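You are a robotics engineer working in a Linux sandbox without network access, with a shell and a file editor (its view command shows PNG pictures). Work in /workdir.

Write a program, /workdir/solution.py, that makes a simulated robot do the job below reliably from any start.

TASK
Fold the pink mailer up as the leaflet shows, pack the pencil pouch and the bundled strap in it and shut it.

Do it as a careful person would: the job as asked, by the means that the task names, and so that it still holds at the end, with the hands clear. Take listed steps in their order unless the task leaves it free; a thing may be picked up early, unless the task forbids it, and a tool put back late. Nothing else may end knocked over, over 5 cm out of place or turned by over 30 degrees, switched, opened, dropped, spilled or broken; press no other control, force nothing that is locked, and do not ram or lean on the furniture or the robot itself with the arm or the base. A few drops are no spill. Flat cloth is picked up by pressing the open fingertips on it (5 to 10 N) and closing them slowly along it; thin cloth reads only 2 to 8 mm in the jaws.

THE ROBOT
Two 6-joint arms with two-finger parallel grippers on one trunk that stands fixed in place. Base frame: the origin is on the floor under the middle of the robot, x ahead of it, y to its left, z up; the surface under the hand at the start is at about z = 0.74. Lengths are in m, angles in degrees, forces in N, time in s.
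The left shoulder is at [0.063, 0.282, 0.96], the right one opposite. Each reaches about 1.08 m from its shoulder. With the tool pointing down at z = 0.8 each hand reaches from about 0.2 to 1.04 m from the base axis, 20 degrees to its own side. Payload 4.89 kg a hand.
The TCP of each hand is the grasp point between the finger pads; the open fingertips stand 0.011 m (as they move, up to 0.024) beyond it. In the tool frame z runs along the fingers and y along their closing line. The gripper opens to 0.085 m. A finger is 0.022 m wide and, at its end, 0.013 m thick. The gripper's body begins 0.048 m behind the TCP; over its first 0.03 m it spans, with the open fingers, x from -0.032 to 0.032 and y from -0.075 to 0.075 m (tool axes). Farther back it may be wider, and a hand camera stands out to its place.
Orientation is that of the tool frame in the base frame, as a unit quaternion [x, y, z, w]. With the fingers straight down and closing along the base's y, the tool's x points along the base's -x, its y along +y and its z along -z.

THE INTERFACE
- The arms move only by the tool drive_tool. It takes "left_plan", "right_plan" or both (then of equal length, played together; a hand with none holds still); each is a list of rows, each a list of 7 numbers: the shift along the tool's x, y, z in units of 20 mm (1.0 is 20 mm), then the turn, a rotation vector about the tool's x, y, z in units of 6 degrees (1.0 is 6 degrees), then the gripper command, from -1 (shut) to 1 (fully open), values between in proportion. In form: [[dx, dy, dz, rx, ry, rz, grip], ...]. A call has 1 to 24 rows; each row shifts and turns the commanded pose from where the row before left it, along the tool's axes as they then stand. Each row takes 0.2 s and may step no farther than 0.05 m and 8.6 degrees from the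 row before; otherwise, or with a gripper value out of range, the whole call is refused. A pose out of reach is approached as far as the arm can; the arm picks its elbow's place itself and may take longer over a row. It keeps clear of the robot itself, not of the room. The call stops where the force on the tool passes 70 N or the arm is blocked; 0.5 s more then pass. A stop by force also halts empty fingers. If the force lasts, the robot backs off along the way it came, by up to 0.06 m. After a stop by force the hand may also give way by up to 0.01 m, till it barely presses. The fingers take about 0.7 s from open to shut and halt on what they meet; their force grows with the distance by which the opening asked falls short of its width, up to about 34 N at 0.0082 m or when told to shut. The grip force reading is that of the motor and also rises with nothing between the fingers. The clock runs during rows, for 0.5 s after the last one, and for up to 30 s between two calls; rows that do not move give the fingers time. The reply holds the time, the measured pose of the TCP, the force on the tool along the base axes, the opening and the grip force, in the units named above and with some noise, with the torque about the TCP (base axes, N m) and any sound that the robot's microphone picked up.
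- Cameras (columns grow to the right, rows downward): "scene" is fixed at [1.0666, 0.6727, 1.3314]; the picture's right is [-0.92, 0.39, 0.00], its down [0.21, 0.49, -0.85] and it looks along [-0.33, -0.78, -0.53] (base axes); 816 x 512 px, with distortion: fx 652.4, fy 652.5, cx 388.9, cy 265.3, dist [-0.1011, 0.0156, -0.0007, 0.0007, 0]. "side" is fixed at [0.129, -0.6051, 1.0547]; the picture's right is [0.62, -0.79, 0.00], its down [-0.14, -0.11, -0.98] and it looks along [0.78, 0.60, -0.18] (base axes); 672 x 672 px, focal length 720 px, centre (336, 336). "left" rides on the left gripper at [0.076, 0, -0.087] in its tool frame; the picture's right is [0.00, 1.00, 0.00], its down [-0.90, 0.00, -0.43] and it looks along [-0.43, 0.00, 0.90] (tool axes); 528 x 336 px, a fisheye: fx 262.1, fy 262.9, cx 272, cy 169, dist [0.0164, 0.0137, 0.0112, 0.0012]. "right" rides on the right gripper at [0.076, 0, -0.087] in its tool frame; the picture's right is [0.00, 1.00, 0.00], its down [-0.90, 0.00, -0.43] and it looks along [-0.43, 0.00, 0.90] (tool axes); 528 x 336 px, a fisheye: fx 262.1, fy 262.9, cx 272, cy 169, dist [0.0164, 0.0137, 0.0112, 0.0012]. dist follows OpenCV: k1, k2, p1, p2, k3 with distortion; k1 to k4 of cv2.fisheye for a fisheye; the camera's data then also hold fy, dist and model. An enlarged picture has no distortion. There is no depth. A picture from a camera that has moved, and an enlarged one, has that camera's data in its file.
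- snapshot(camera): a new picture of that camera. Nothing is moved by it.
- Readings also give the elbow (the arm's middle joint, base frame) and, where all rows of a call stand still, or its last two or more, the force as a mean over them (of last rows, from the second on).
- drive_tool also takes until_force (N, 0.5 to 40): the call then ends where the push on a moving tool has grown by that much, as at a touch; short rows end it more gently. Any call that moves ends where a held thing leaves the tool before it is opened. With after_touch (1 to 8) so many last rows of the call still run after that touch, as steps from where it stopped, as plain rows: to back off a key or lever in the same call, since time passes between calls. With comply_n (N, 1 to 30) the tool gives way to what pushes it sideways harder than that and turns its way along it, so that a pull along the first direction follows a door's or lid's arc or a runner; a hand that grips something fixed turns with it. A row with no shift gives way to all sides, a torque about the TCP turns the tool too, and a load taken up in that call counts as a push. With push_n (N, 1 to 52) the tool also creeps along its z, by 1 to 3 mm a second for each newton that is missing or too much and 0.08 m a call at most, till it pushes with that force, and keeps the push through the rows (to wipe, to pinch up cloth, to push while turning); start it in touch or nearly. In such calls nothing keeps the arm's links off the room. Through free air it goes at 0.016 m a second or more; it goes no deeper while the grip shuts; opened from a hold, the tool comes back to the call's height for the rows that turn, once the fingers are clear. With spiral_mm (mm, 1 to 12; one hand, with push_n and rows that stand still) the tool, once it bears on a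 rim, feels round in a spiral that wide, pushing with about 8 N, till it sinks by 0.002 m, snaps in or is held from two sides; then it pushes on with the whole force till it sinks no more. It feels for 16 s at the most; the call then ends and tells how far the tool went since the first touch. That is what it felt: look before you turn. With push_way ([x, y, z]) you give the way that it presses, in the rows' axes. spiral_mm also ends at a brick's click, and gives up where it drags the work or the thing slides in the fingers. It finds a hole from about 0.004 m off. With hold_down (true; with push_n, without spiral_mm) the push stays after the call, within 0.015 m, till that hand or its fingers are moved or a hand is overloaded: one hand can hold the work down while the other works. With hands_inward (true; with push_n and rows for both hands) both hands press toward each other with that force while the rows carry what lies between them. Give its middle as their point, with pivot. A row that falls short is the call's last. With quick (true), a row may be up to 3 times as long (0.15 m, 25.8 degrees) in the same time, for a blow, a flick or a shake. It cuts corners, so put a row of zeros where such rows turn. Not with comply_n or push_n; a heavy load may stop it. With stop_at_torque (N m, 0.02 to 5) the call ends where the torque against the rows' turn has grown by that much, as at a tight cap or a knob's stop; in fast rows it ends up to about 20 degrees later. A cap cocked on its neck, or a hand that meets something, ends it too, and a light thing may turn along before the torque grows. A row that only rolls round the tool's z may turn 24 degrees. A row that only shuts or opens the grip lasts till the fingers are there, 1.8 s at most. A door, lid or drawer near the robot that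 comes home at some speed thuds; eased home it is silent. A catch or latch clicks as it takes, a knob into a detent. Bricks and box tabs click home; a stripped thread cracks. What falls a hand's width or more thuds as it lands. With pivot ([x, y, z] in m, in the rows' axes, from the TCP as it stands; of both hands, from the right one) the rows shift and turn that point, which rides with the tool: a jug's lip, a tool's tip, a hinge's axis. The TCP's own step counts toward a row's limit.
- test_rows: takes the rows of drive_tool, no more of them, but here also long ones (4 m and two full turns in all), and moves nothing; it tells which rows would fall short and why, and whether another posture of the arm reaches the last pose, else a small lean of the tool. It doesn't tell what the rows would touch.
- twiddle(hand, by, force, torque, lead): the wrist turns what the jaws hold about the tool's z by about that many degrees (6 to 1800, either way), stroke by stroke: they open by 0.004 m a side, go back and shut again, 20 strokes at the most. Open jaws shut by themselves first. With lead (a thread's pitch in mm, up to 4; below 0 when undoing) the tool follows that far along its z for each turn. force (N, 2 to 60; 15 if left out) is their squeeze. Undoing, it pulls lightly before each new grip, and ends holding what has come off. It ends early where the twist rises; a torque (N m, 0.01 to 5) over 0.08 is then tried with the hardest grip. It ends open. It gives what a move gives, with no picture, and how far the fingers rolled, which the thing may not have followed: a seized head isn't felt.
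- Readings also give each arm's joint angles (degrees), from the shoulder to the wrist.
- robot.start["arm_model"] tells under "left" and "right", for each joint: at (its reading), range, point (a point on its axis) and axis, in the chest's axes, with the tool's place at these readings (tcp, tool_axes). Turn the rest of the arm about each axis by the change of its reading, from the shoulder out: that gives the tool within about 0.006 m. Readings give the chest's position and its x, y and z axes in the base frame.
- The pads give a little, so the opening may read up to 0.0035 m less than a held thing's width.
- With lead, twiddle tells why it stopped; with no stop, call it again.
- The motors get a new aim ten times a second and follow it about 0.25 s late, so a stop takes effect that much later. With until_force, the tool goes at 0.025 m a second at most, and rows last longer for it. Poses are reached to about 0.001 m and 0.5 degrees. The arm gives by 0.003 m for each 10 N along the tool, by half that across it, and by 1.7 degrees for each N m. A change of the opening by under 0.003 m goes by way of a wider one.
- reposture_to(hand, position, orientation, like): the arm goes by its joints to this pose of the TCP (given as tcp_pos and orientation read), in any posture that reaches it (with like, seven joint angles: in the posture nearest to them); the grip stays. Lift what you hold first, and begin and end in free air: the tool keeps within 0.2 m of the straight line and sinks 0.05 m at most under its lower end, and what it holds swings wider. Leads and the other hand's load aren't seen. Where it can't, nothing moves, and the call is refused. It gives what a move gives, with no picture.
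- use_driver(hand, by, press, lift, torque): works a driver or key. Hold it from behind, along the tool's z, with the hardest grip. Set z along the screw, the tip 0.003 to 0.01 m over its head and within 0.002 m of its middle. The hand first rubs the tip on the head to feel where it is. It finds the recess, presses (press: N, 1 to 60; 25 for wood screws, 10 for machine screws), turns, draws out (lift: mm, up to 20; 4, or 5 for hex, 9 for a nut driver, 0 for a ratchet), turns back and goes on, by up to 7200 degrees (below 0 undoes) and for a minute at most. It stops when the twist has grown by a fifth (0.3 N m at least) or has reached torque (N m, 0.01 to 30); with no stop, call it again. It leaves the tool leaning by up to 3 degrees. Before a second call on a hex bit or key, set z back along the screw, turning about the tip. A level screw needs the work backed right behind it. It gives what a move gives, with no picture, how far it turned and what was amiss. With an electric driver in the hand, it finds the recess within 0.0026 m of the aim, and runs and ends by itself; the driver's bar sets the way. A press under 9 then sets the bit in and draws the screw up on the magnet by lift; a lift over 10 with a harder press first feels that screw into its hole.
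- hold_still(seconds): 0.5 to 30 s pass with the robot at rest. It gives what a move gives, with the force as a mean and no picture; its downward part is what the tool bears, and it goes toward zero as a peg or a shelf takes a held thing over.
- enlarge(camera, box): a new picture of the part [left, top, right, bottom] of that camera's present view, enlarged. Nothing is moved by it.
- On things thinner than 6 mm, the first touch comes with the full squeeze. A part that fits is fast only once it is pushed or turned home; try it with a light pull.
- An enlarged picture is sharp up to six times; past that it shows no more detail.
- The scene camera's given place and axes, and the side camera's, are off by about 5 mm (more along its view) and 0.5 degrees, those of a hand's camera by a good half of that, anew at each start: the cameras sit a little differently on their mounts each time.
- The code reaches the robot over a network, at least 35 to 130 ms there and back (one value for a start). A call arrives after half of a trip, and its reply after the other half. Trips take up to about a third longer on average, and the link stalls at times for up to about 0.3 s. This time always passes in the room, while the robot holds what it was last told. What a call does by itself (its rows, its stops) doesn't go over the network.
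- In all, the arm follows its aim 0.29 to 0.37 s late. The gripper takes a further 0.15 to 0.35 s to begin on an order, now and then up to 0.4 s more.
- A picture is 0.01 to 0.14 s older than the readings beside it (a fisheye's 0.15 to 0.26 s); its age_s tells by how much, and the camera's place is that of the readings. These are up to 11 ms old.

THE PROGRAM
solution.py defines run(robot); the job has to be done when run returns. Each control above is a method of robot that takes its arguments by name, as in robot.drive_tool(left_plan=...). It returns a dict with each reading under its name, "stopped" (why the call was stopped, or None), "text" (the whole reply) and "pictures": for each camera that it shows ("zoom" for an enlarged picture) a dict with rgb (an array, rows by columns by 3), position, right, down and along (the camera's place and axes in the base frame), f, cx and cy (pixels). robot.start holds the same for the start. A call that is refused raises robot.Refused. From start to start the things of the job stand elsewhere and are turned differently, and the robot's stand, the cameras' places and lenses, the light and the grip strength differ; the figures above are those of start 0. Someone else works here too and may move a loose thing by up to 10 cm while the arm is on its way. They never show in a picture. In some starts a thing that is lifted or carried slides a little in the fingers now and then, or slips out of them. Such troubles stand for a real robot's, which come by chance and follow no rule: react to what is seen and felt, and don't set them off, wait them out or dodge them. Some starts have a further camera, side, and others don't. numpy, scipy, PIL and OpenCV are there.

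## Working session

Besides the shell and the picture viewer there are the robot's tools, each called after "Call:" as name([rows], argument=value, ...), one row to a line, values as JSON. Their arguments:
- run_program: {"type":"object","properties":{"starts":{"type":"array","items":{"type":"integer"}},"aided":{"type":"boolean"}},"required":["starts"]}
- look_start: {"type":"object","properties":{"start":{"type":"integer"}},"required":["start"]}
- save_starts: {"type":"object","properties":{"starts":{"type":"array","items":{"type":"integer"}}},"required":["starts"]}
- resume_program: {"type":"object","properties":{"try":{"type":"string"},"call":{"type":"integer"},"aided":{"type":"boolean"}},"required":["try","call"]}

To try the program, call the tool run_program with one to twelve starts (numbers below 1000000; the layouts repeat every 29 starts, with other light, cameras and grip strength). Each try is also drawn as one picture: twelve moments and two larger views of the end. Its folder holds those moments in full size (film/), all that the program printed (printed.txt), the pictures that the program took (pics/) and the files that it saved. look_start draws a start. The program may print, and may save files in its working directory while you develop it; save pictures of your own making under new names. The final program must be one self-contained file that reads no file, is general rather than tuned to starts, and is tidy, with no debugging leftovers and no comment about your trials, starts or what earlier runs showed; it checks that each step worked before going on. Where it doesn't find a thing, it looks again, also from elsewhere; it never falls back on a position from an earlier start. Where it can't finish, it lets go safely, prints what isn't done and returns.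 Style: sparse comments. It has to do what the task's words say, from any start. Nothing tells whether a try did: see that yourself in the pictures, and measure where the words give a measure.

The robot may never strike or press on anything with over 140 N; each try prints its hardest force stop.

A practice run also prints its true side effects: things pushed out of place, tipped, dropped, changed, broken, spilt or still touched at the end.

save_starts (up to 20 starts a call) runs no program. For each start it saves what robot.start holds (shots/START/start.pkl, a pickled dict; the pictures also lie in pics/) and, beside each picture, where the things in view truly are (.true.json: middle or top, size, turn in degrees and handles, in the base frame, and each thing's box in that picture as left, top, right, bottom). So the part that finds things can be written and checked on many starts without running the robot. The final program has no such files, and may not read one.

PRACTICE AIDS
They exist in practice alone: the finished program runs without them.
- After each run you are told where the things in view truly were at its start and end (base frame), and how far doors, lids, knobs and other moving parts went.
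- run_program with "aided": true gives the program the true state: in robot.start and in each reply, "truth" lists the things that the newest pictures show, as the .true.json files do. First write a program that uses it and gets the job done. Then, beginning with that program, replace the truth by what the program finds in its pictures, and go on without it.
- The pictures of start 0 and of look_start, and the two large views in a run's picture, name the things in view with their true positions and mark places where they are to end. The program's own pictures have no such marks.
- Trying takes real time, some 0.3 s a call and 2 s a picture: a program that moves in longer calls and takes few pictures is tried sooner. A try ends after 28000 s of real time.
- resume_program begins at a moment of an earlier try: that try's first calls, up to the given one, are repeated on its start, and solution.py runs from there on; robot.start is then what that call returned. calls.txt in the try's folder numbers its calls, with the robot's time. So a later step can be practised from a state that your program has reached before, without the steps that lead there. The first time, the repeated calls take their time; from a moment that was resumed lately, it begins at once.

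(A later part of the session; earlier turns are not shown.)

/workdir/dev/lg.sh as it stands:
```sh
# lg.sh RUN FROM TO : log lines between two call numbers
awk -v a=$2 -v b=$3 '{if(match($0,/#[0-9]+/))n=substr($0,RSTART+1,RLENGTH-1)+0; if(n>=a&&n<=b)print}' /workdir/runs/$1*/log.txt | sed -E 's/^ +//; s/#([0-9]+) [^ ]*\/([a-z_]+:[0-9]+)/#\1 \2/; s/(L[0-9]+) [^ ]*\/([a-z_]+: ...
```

View /workdir/tmp/m.png

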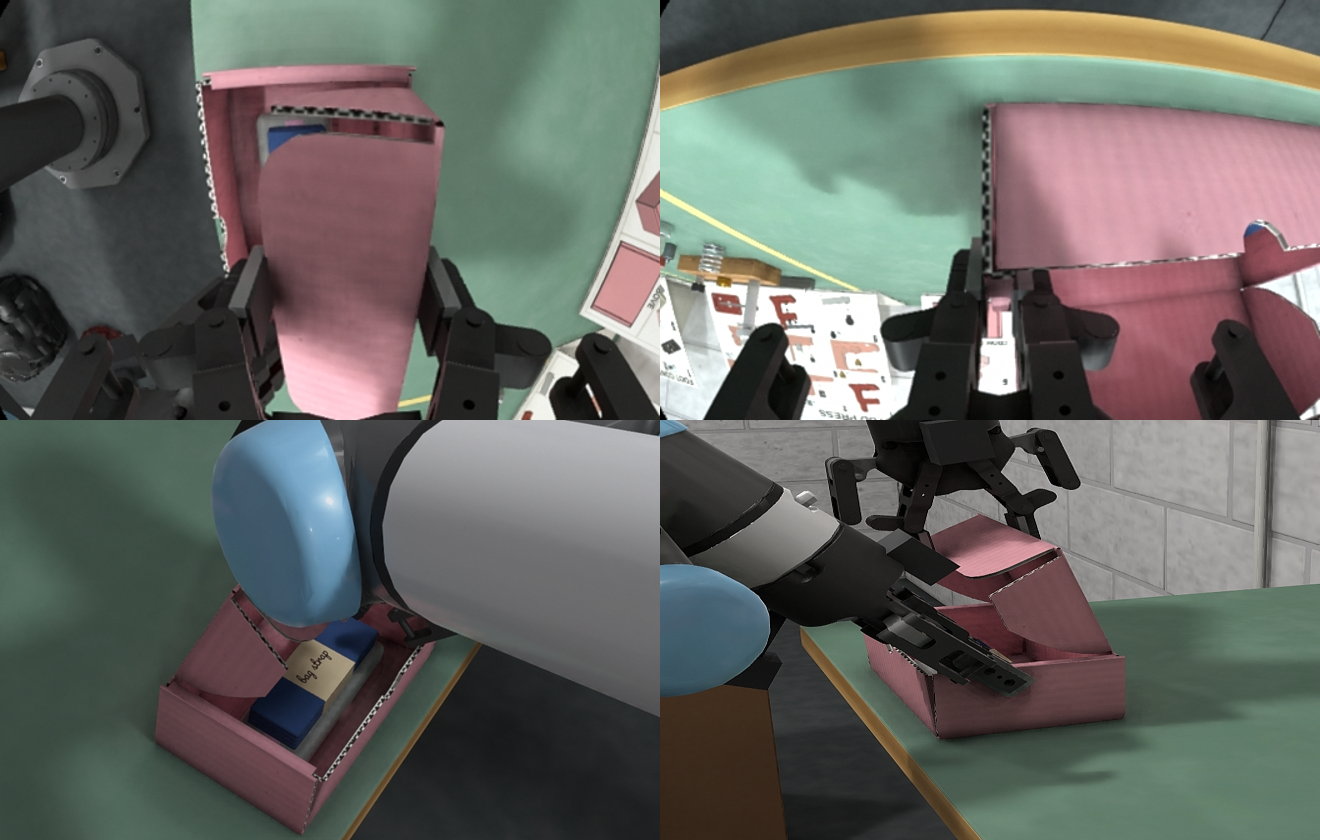

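```bash
cd /workdir && for r in 065_start3 065_start5 065_start14; do echo == $r; grep -E "shut:|TROUBLE" runs/$r/log.txt | sed -E 's/^ +//; s/#([0-9]+) [^ ]*\/([a-z_]+:[0-9]+)/#\1 \2/; s/\. +/ /g; s/(rfe|lfe|ri|li|rbe|lbe|lo|ro|lt|rt)=[0-9()-]+ ?//g; s/stopped in row/STOP/' | cut -c1-130; done; python -c "import mujoco" 2>&1 | tail -1
```

```text
== 065_start3
#285 shut:1241 l [-20 58 226.] w41.8 F [-0 -0 1.] box 1.2 -0.0 y-0.2 t0 | f=86 b=87 t=60 lw=88 rw=90  
#286 shut:1241 l [-22 54 186.] w41.8 F [-0 -0 1.] box 1.2 -0.0 y-0.2 t0 | f=86 b=87 t=63 lw=88 rw=90  
#287 shut:1242 l [-22 48 156.] w41.8 F [-1 -0 3.] box 1.2 -0.0 y-0.2 t0 | f=86 b=87 t=105 lw=88 rw=90  
#288 shut:1243 l [-22 -1 124.] w41.8 F [ 0 -1 2.] box 1.2 -0.0 y-0.2 t0 | f=86 b=87 l=34 t=108 lw=88 rw=90  
#289 shut:1244 r [89 -7 42.] w27.3 F [-0 0 1.] box 1.2 -0.0 y-0.2 t0 | f=86 b=87 l=34 t=108 lw=88 rw=90  
#290 shut:1244 r [ 89 -69 109.] w27.3 F [-0 -1 0.] box 1.2 -0.0 y-0.2 t0 | f=86 b=87 l=34 t=108 lw=88 rw=90  
#291 shut:1245 r [211 -68 109.] w27.3 F [ 1 0 -0.] box 1.2 1.0 y-0.2 t0 | f=86 b=87 l=34 t=108 lw=88 rw=90  
#292 shut:1246 l [-22 -16 102.] w43.5 F [-1 -2 6.] box 1.2 1.0 y-0.2 t0 | f=86 b=87 l=52 t=105 lw=88 rw=90  
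#293 shut:1247 l [-23 -22 84.] w42.9 F [ 0 -0 2.] box 0.3 5.0 y-0.2 t0 | f=85 b=87 l=69 t=95 lw=88 rw=90  STOP 6 (left hand): the 
#294 shut:1247 l [-22 -22 83.] w42.3 F [-1 -1 4.] box 0.3 6.0 y-0.2 t0 | f=85 b=87 l=70 t=95 lw=88 rw=90  
#295 shut:1248 l [-22 -48 79.] w85.0 F [-0 -0 1.] box 1.2 1.0 y0.8 t0 | f=85 b=87 l=71 t=95 lw=88 rw=90  
#296 shut:1249 l [-23 -53 58.] w85.0 F [ 0 -1 3.] box 0.2 1.0 y0.8 t0 | f=85 b=87 l=96 t=83 lw=89 rw=90  
#297 shut:1250 l [-23 -53 145.] w85.0 F [-0 0 0.] box 0.2 1.0 y0.8 t0 | f=85 b=87 l=96 t=83 lw=89  
#298 press_home:1256 l [  0 -21 67.] w0.0 F [0 1 0.] box 0.2 1.0 y0.8 t0 | f=85 b=87 l=96 t=83 lw=89 rw=90  
#299 press_home:1256 l [  1 -22 59.] w0.0 F [-1 0 0.] box 0.2 1.0 y0.8 t0 | f=85 b=87 l=96 t=83 lw=89 rw=90  STOP 5 (left hand): t
#300 press_home:1256 l [  1 -22 58.] w0.0 F [-1 -2 10.] box 0.2 1.0 y0.8 t0 | f=85 b=87 l=96 t=83 lw=89 rw=90  
#301 press_home:1257 l [  1 -27 58.] w0.0 F [-2 4 13.] box 0.2 1.0 y0.8 t0 | f=85 b=91 l=91 t=88 lw=89 rw=90  
#302 press_home:1259 l [ -0 -30 66.] w0.0 F [-1 -0 0.] box 0.2 -0.0 y0.8 t0 | f=85 b=91 l=91 t=88 lw=89 rw=90  
#303 press_home:1260 l [ -1 -29 137.] w0.0 F [-0 1 -1.] box 0.2 -0.0 y0.8 t0 | f=85 b=91 l=91 t=88 lw=89 rw=90  
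#305 press_home:1261 l [-220 -30 169.] w0.0 F [ 1 0 -0.] box 0.2 -0.0 y0.3 t0 | lw=89 rw=90  
SEE #308 L32 ose:1219/shut:1252/press_home:1261 True [0.87, 0.87] box 2.0 -0.7 y-0.4 t0 | lw=89 rw=90 
== 065_start5
#288 shut:1241 l [-22 58 223.] w41.9 F [-1 1 0.] box -0.8 0.3 y0.6 t1 | f=86 b=88 t=59 lw=91 rw=90  
#289 shut:1241 l [-22 56 185.] w41.9 F [-1 -0 0.] box -0.8 0.3 y0.6 t0 | f=86 b=88 t=60 lw=91 rw=90  
#290 shut:1242 l [-22 50 157.] w42.6 F [-0 -0 4.] box -0.8 0.3 y0.6 t0 | f=86 b=88 t=103 lw=91 rw=90  
#291 shut:1243 l [-22 1 126.] w43.7 F [-1 0 4.] box 0.2 0.3 y0.6 t0 | f=86 b=88 l=28 t=111 lw=91 rw=90  
#292 shut:1244 r [88 -8 44.] w27.5 F [-0 0 0.] box 0.2 0.3 y0.6 t0 | f=86 b=88 l=28 t=111 lw=91 rw=90  
#293 shut:1244 r [ 90 -68 111.] w27.5 F [-0 0 1.] box 0.2 0.3 y0.6 t0 | f=86 b=88 l=28 t=111 lw=91 rw=90  
#294 shut:1245 r [209 -69 113.] w27.5 F [ 1 -0 0.] box 0.2 0.3 y0.6 t0 | f=86 b=88 l=28 t=112 lw=91 rw=90  
#295 shut:1246 l [-23 -11 103.] w43.9 F [-1 -1 4.] box 0.2 0.3 y0.6 t0 | f=86 b=88 l=46 t=114 lw=91 rw=90  
#296 shut:1247 l [-23 -20 85.] w43.9 F [ 0 -2 4.] box 0.2 1.3 y-0.4 t0 | f=86 b=88 l=63 t=110 lw=91 rw=90  
#297 shut:1248 l [-23 -46 81.] w85.0 F [0 1 4.] box -0.8 -0.7 y0.6 t0 | f=85 b=89 l=65 t=97 lw=91 rw=90  
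#298 shut:1249 l [-22 -51 58.] w85.0 F [ 1 -0 3.] box -0.8 -0.7 y0.6 t0 | f=85 b=89 l=93 t=86 lw=91 rw=90  
#299 shut:1250 l [-22 -52 146.] w85.0 F [-0 -0 1.] box -0.8 -0.7 y0.6 t0 | f=85 b=89 l=93 t=86 lw=91  
#300 press_home:1256 l [ -2 -20 68.] w0.0 F [ 0 -0 -0.] box -0.8 -0.7 y0.6 t0 | f=85 b=89 l=93 t=86 lw=91 rw=90  
#301 press_home:1256 l [  1 -22 59.] w0.0 F [1 1 1.] box -0.8 -0.7 y0.6 t0 | f=85 b=89 l=93 t=86 lw=91 rw=90  STOP 5 (left hand): 
#302 press_home:1256 l [  1 -22 58.] w0.0 F [-2 -3 11.] box -0.8 -0.7 y0.6 t0 | f=85 b=89 l=93 t=86 lw=91 rw=90  
#303 press_home:1257 l [  1 -26 58.] w0.0 F [ 0 5 14.] box -0.9 -1.7 y0.6 t0 | f=85 b=91 l=91 t=88 lw=91 rw=90  
#304 press_home:1259 l [  1 -29 65.] w0.0 F [0 0 0.] box 0.1 -1.7 y0.6 t0 | f=85 b=91 l=91 t=88 lw=91 rw=90  
#305 press_home:1260 l [ -0 -30 136.] w0.0 F [ 1 -1 -1.] box 0.1 -1.7 y0.6 t0 | f=85 b=91 l=91 t=88 lw=91 rw=90  
#307 press_home:1261 l [-219 -28 170.] w0.0 F [0 0 0.] box 0.1 -1.7 y0.1 t0 | lw=91 rw=90  
SEE #310 L32 ose:1219/shut:1252/press_home:1261 True [0.79, 0.78] box 0.8 -1.6 y-0.2 t0 | lw=91 rw=90 
== 065_start14
#296 shut:1241 r [ 24 67 225.] w41.9 F [0 0 0.] box 1.7 -0.4 y-0.4 t0 | f=86 b=86 t=58 lw=90 rw=91  
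#297 shut:1241 r [ 22 61 184.] w41.9 F [0 0 2.] box 1.7 -0.4 y-0.4 t0 | f=86 b=86 t=60 lw=90 rw=91  
#298 shut:1242 r [ 21 54 157.] w42.5 F [ 1 -0 4.] box 1.7 -0.4 y-0.4 t0 | f=86 b=86 l=4 t=105 lw=90 rw=91  
#299 shut:1243 r [ 21 1 125.] w43.6 F [ 0 -1 3.] box 1.7 -0.4 y-0.4 t0 | f=86 b=86 l=32 t=109 lw=90 rw=91  
#300 shut:1244 l [-87 -9 44.] w27.7 F [ 0 0 -0.] box 1.7 -0.4 y-0.4 t0 | f=86 b=86 l=32 t=109 lw=90 rw=91  
#301 shut:1244 l [-88 -70 110.] w27.7 F [-0 1 1.] box 1.7 -0.4 y-0.4 t0 | f=86 b=86 l=32 t=109 lw=90 rw=91  
#302 shut:1245 l [-207 -70 109.] w27.7 F [ 0 0 -1.] box 1.7 -0.4 y-0.4 t0 | f=86 b=86 l=32 t=109 lw=90 rw=91  
#303 shut:1246 r [ 21 -14 102.] w43.6 F [-1 -2 4.] box 0.7 -0.2 y-0.4 t0 | f=86 b=86 l=52 t=108 lw=90 rw=91  
#304 shut:1247 r [ 20 -20 83.] w43.6 F [ 1 -1 4.] box 0.4 3.0 y0.6 t0 | f=86 b=86 l=69 t=101 lw=90 rw=91  
#305 shut:1248 r [ 22 -46 79.] w85.0 F [-2 0 2.] box 1.7 -0.4 y-0.4 t0 | f=86 b=87 l=70 t=63 lw=90 rw=91  
#306 shut:1249 r [ 22 -49 62.] w85.0 F [ 1 2 12.] box 1.7 -0.4 y-0.4 t0 | f=86 b=91 l=86 t=34 lw=90 rw=91  
#307 shut:1250 r [ 22 -50 145.] w85.0 F [1 1 0.] box 2.2 -2.6 y-0.4 t0 | f=86 b=91 l=47 t=49 lw=90 rw=91  
#308 press_home:1256 r [ -0 -22 69.] w0.2 F [-0 -2 7.] box -4.0 27.7 y-0.4 t0 | f=86 l=85 t=39 lw=90 rw=91  
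#309 press_home:1256 r [ -0 -22 69.] w0.2 F [-1 1 2.] box -4.0 27.7 y-0.4 t0 | f=86 l=85 t=38 lw=90 rw=91  STOP 3 (right hand): th
#310 press_home:1256 r [ -0 -22 66.] w0.2 F [ 2 -2 9.] box -4.0 27.7 y-0.4 t0 | f=86 l=86 t=28 lw=90 rw=91  
#311 press_home:1257 r [ -1 -28 65.] w0.2 F [ 1 1 12.] box -4.2 26.7 y-0.4 t5 | f=86 l=87 t=14 lw=90 rw=91  
#312 press_home:1259 r [ -1 -30 68.] w0.2 F [0 1 4.] box -4.2 26.7 y-0.4 t0 | f=86 l=85 t=33 lw=90 rw=91  STOP 4 (right hand): the
#313 press_home:1259 r [ -1 -29 75.] w0.2 F [1 0 1.] box -4.2 26.7 y-0.4 t0 | f=86 l=82 t=37 lw=90 rw=91  
#314 press_home:1260 r [  1 -28 146.] w0.2 F [-0 0 1.] box -4.0 27.7 y-0.4 t0 | f=86 l=52 t=37 lw=90 rw=91  
#316 press_home:1261 l [-220 -30 171.] w0.1 F [0 1 0.] box -4.0 27.7 y-0.3 t0 | lw=90 rw=91  
SEE #319 L32 ose:1219/shut:1252/press_home:1261 True [0.31, 0.32, 0.66, 0.75] box -0.5 0.8 y0.2 t0 | lw=90 rw=91 
TROUBLE #319 the lid panel is folded by only 54 degrees ['close:1219', 'shut:1252', 'press_home:1262', 'require:724'] box -0.5 0.8
```

```bash
cd /workdir && dev/lg.sh 065_start2 119 156 150; grep -h -B1 "^TOUCH" runs/065_*/log.txt | grep -v TOUCH | cut -c1-150
```

```text
#119 nudge_back:949 l [-176 111 122] w0.0 F [-0 -1 1] -0.8 -0.2 y0.0 t0 | f=87 b=72 lfe=77 lbe=76 rfe=78 rbe=74  
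#120 nudge_back:949 l [-121 109 92] w0.0 F [0 -1 1] -0.8 -0.2 y-0.0 t0 | f=87 b=72 lfe=77 lbe=76 rfe=78 rbe=74  
#121 nudge_back:950 l [-122 92 100] w0.0 F [0 0 0] -0.8 -0.2 y-0.0 t0 | f=87 b=84 lfe=77 lbe=76 rfe=78 rbe=74  
#122 nudge_back:951 l [-176 93 132] w0.0 F [1 0 -1] -0.8 -0.2 y0.0 t0 | f=87 b=84 lfe=77 lbe=76 rfe=78 rbe=74  
#123 nudge_back:953 l [-222 -31 165] w0.0 F [0 -0 -0] -0.8 -0.2 y-0.0 t0 | f=87 b=84 lfe=77 lbe=76 rfe=78 rbe=74  
SEE #125 L15 nudge_back:953 True [0.92, 0.92] -1.3 -0.0 y-0.1 t0 | f=87 b=84 lfe=77(75) lbe=76 rfe=78(75) rbe=74
#126 clasp_ears:958 r [28 -57 34] w3.2 F [3 -0 10] -1.3 -0.0 y0.2 t0 | f=85 b=84 lfe=77 lbe=76 rfe=78 rbe=74  
#127 clasp_ears:960 l [-94 -24 87] w49.9 F [0 -0 2] -1.3 -0.0 y-0.1 t0 | f=85 b=84 lfe=77 lbe=76 rfe=78 rbe=74  
#128 clasp_ears:960 l [-95 4 23] w49.9 F [-0 -1 0] -2.3 0.0 y-0.1 t0 | f=85 b=84 lfe=77 lbe=76 rfe=78 rbe=74  
#129 clasp_ears:961 l [-88 5 21] w3.1 F [-4 2 0] -1.3 -0.0 y-0.1 t0 | f=85 b=83 lfe=92 lbe=92 rfe=78 rbe=74  
#130 clasp_ears:962 l [-87 5 21] w3.1 F [-5 1 0] -1.3 -0.0 y-0.1 t0 | f=85 b=83 lfe=92 lbe=92 rfe=78 rbe=74  
#131 clasp_ears:962 l [-87 5 21] w3.1 F [-5 1 0] -1.3 -0.0 y-0.1 t0 | f=85 b=83 lfe=92 lbe=92 rfe=78 rbe=74  
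#132 clasp_ears:963 r [31 -58 36] w50.5 F [0 -0 -0] 1.7 -1.1 y-0.1 t0 | f=85 b=83 lfe=90 lbe=90 rfe=78 rbe=74  
#133 clasp_ears:963 r [60 -61 81] w50.5 F [1 -1 0] 1.7 -0.1 y0.2 t0 | f=85 b=83 lfe=90 lbe=90 rfe=78 rbe=74  
#134 clasp_ears:969 l [-85 5 21] w2.9 F [-1 -0 7] 1.7 -0.1 y0.2 t0 | f=85 b=83 lfe=90 lbe=90 rfe=78 rbe=74  
#135 clasp_ears:969 l [-85 5 20] w2.9 F [-1 -2 11] 1.7 -0.1 y0.2 t0 | f=85 b=83 lfe=90 lbe=90 rfe=78 rbe=74  
#136 clasp_ears:969 l [-84 5 20] w3.3 F [-2 -4 16] 1.7 -0.1 y0.2 t0 | f=85 b=84 lfe=91 lbe=91 rfe=78 rbe=74  
#137 clasp_ears:969 l [-85 5 17] w3.3 F [-1 -4 16] 1.7 -0.1 y0.2 t0 | f=89 b=87 lfe=91 lbe=91 rfe=78 rbe=74  
#138 clasp_ears:970 l [-85 5 16] w2.8 F [-1 -0 4] 2.7 -0.1 y0.2 t0 | f=89 b=88 lfe=90 lbe=90 rfe=78 rbe=74  
#139 clasp_ears:972 r [220 -33 173] w0.0 F [1 0 0] 2.7 -0.1 y-0.0 t0 | f=89 b=88 lfe=90 lbe=90 rfe=78 rbe=74  
SEE #141 L16 clasp_ears:972 True [0.89, 0.9] 1.4 0.1 y-0.2 t0 | f=89(87) b=88 lfe=90 lbe=90 rfe=78(75) rbe=74
#142 raise_side:993 l [-89 6 32] w2.8 F [0 -1 -0] -0.6 0.1 y-0.2 t8 | f=89 b=88 lfe=90 lbe=90 rfe=77  
#143 raise_side:994 r [176 -2 12] w0.0 F [1 -0 -0] -0.6 0.1 y0.1 t8 | f=89 b=88 lfe=90 lbe=90 rfe=77  
#144 raise_side:995 l [-89 6 16] w3.1 F [-1 2 8] -0.6 0.1 y0.4 t0 | f=89 b=88 lfe=89 lbe=90 rfe=78 ro=19 rt=11 ri=8  
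#145 raise_side:996 r [94 -1 89] w0.0 F [-0 -0 -0] -2.6 1.2 y0.4 t0 | f=89 lfe=90 lbe=90 rfe=78 rbe=74 ro=7  
#146 raise_side:998 r [48 -2 58] w0.0 F [1 -0 -1] -2.6 1.2 y-0.2 t0 | f=89 b=87 lfe=90 lbe=90 rfe=78 rbe=74  
#147 roll_side:1010 r [76 -2 65] w62.9 F [-0 -0 -0] -2.6 1.2 y0.4 t0 | f=89 lfe=90 lbe=90 rfe=78 rbe=74 ro=7  
#148 roll_side:1011 r [84 -3 20] w16.6 F [1 -0 -0] -2.6 1.2 y0.4 t0 | f=89 lfe=90 lbe=90 rfe=83 rbe=72 ro=7 rt=45  
#149 roll_side:1015 r [86 25 26] w16.6 F [-0 0 -0] -1.6 3.1 y1.7 t0 | f=89 lfe=89 lbe=89 rfe=81 rbe=52 ro=7 rt=45 ri=-0  
#150 roll_side:1018 r [86 26 11] w17.2 F [-1 0 2] -1.6 3.1 y1.7 t0 | f=89 lfe=89 lbe=89 rfe=81 rbe=51 ro=5 rt=45 ri=-0  
#151 roll_side:1019 r [87 26 11] w5.9 F [-1 1 3] -1.6 3.1 y1.7 t0 | f=89 lfe=89 lbe=89 rfe=87 rbe=57 ro=4 rt=45 ri=-0  
#152 roll_side:1020 r [87 26 11] w13.3 F [-2 1 3] -1.6 3.1 y1.7 t0 | f=89 lfe=89 lbe=89 rfe=87 rbe=53 ro=3 rt=44 ri=-0  
#153 roll_side:1018 r [87 26 11] w17.1 F [2 -2 12] -1.6 3.1 y1.7 t0 | f=89 lfe=89 lbe=89 rfe=87 rbe=50 ro=3 rt=44 ri=-0  
#154 roll_side:1019 r [87 26 11] w6.4 F [-2 3 11] -1.6 3.1 y1.7 t0 | f=89 lfe=89 lbe=89 rfe=87 rbe=57 ro=3 rt=44 ri=-0  
#155 roll_side:1020 r [87 26 11] w12.4 F [-0 -0 12] -1.6 3.1 y1.3 t0 | f=89 lfe=89 lbe=89 rfe=87 rbe=53 ro=3 rt=44 ri=-0  
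#156 roll_side:1018 r [86 26 11] w17.5 F [2 -2 20] -1.6 3.1 y1.3 t0 | f=89 lfe=89 lbe=89 rfe=87 rbe=50 ro=2 rt=44 ri=-0  
  #112 fold_ears:925 l [-117.  -83.   23.] w0.0 F [-5.  0.  2.] box 0.5 -1.7 y-0.0 t0 | f=87 b=71 lbe=77 rfe=80 rbe=75  
--
  #89 right_ears:938/fold_ears:925 r [118. -84.  24.] w0.1 F [ 5. -1.  4.] box 0.5 -0.1 y-0.1 t0 | f=87 b=75 lbe=-11 rbe=76  
--
  #113 fold_ears:925 l [-117.  -86.   23.] w0.0 F [-6.  0.  5.] box 0.4 -0.7 y-0.2 t0 | f=87 b=69 lbe=78 rfe=77 rbe=78  
```

```bash
cd /workdir && cp runs/065_start5/x_117.png tmp/m.png
```

```text
(no output)
```

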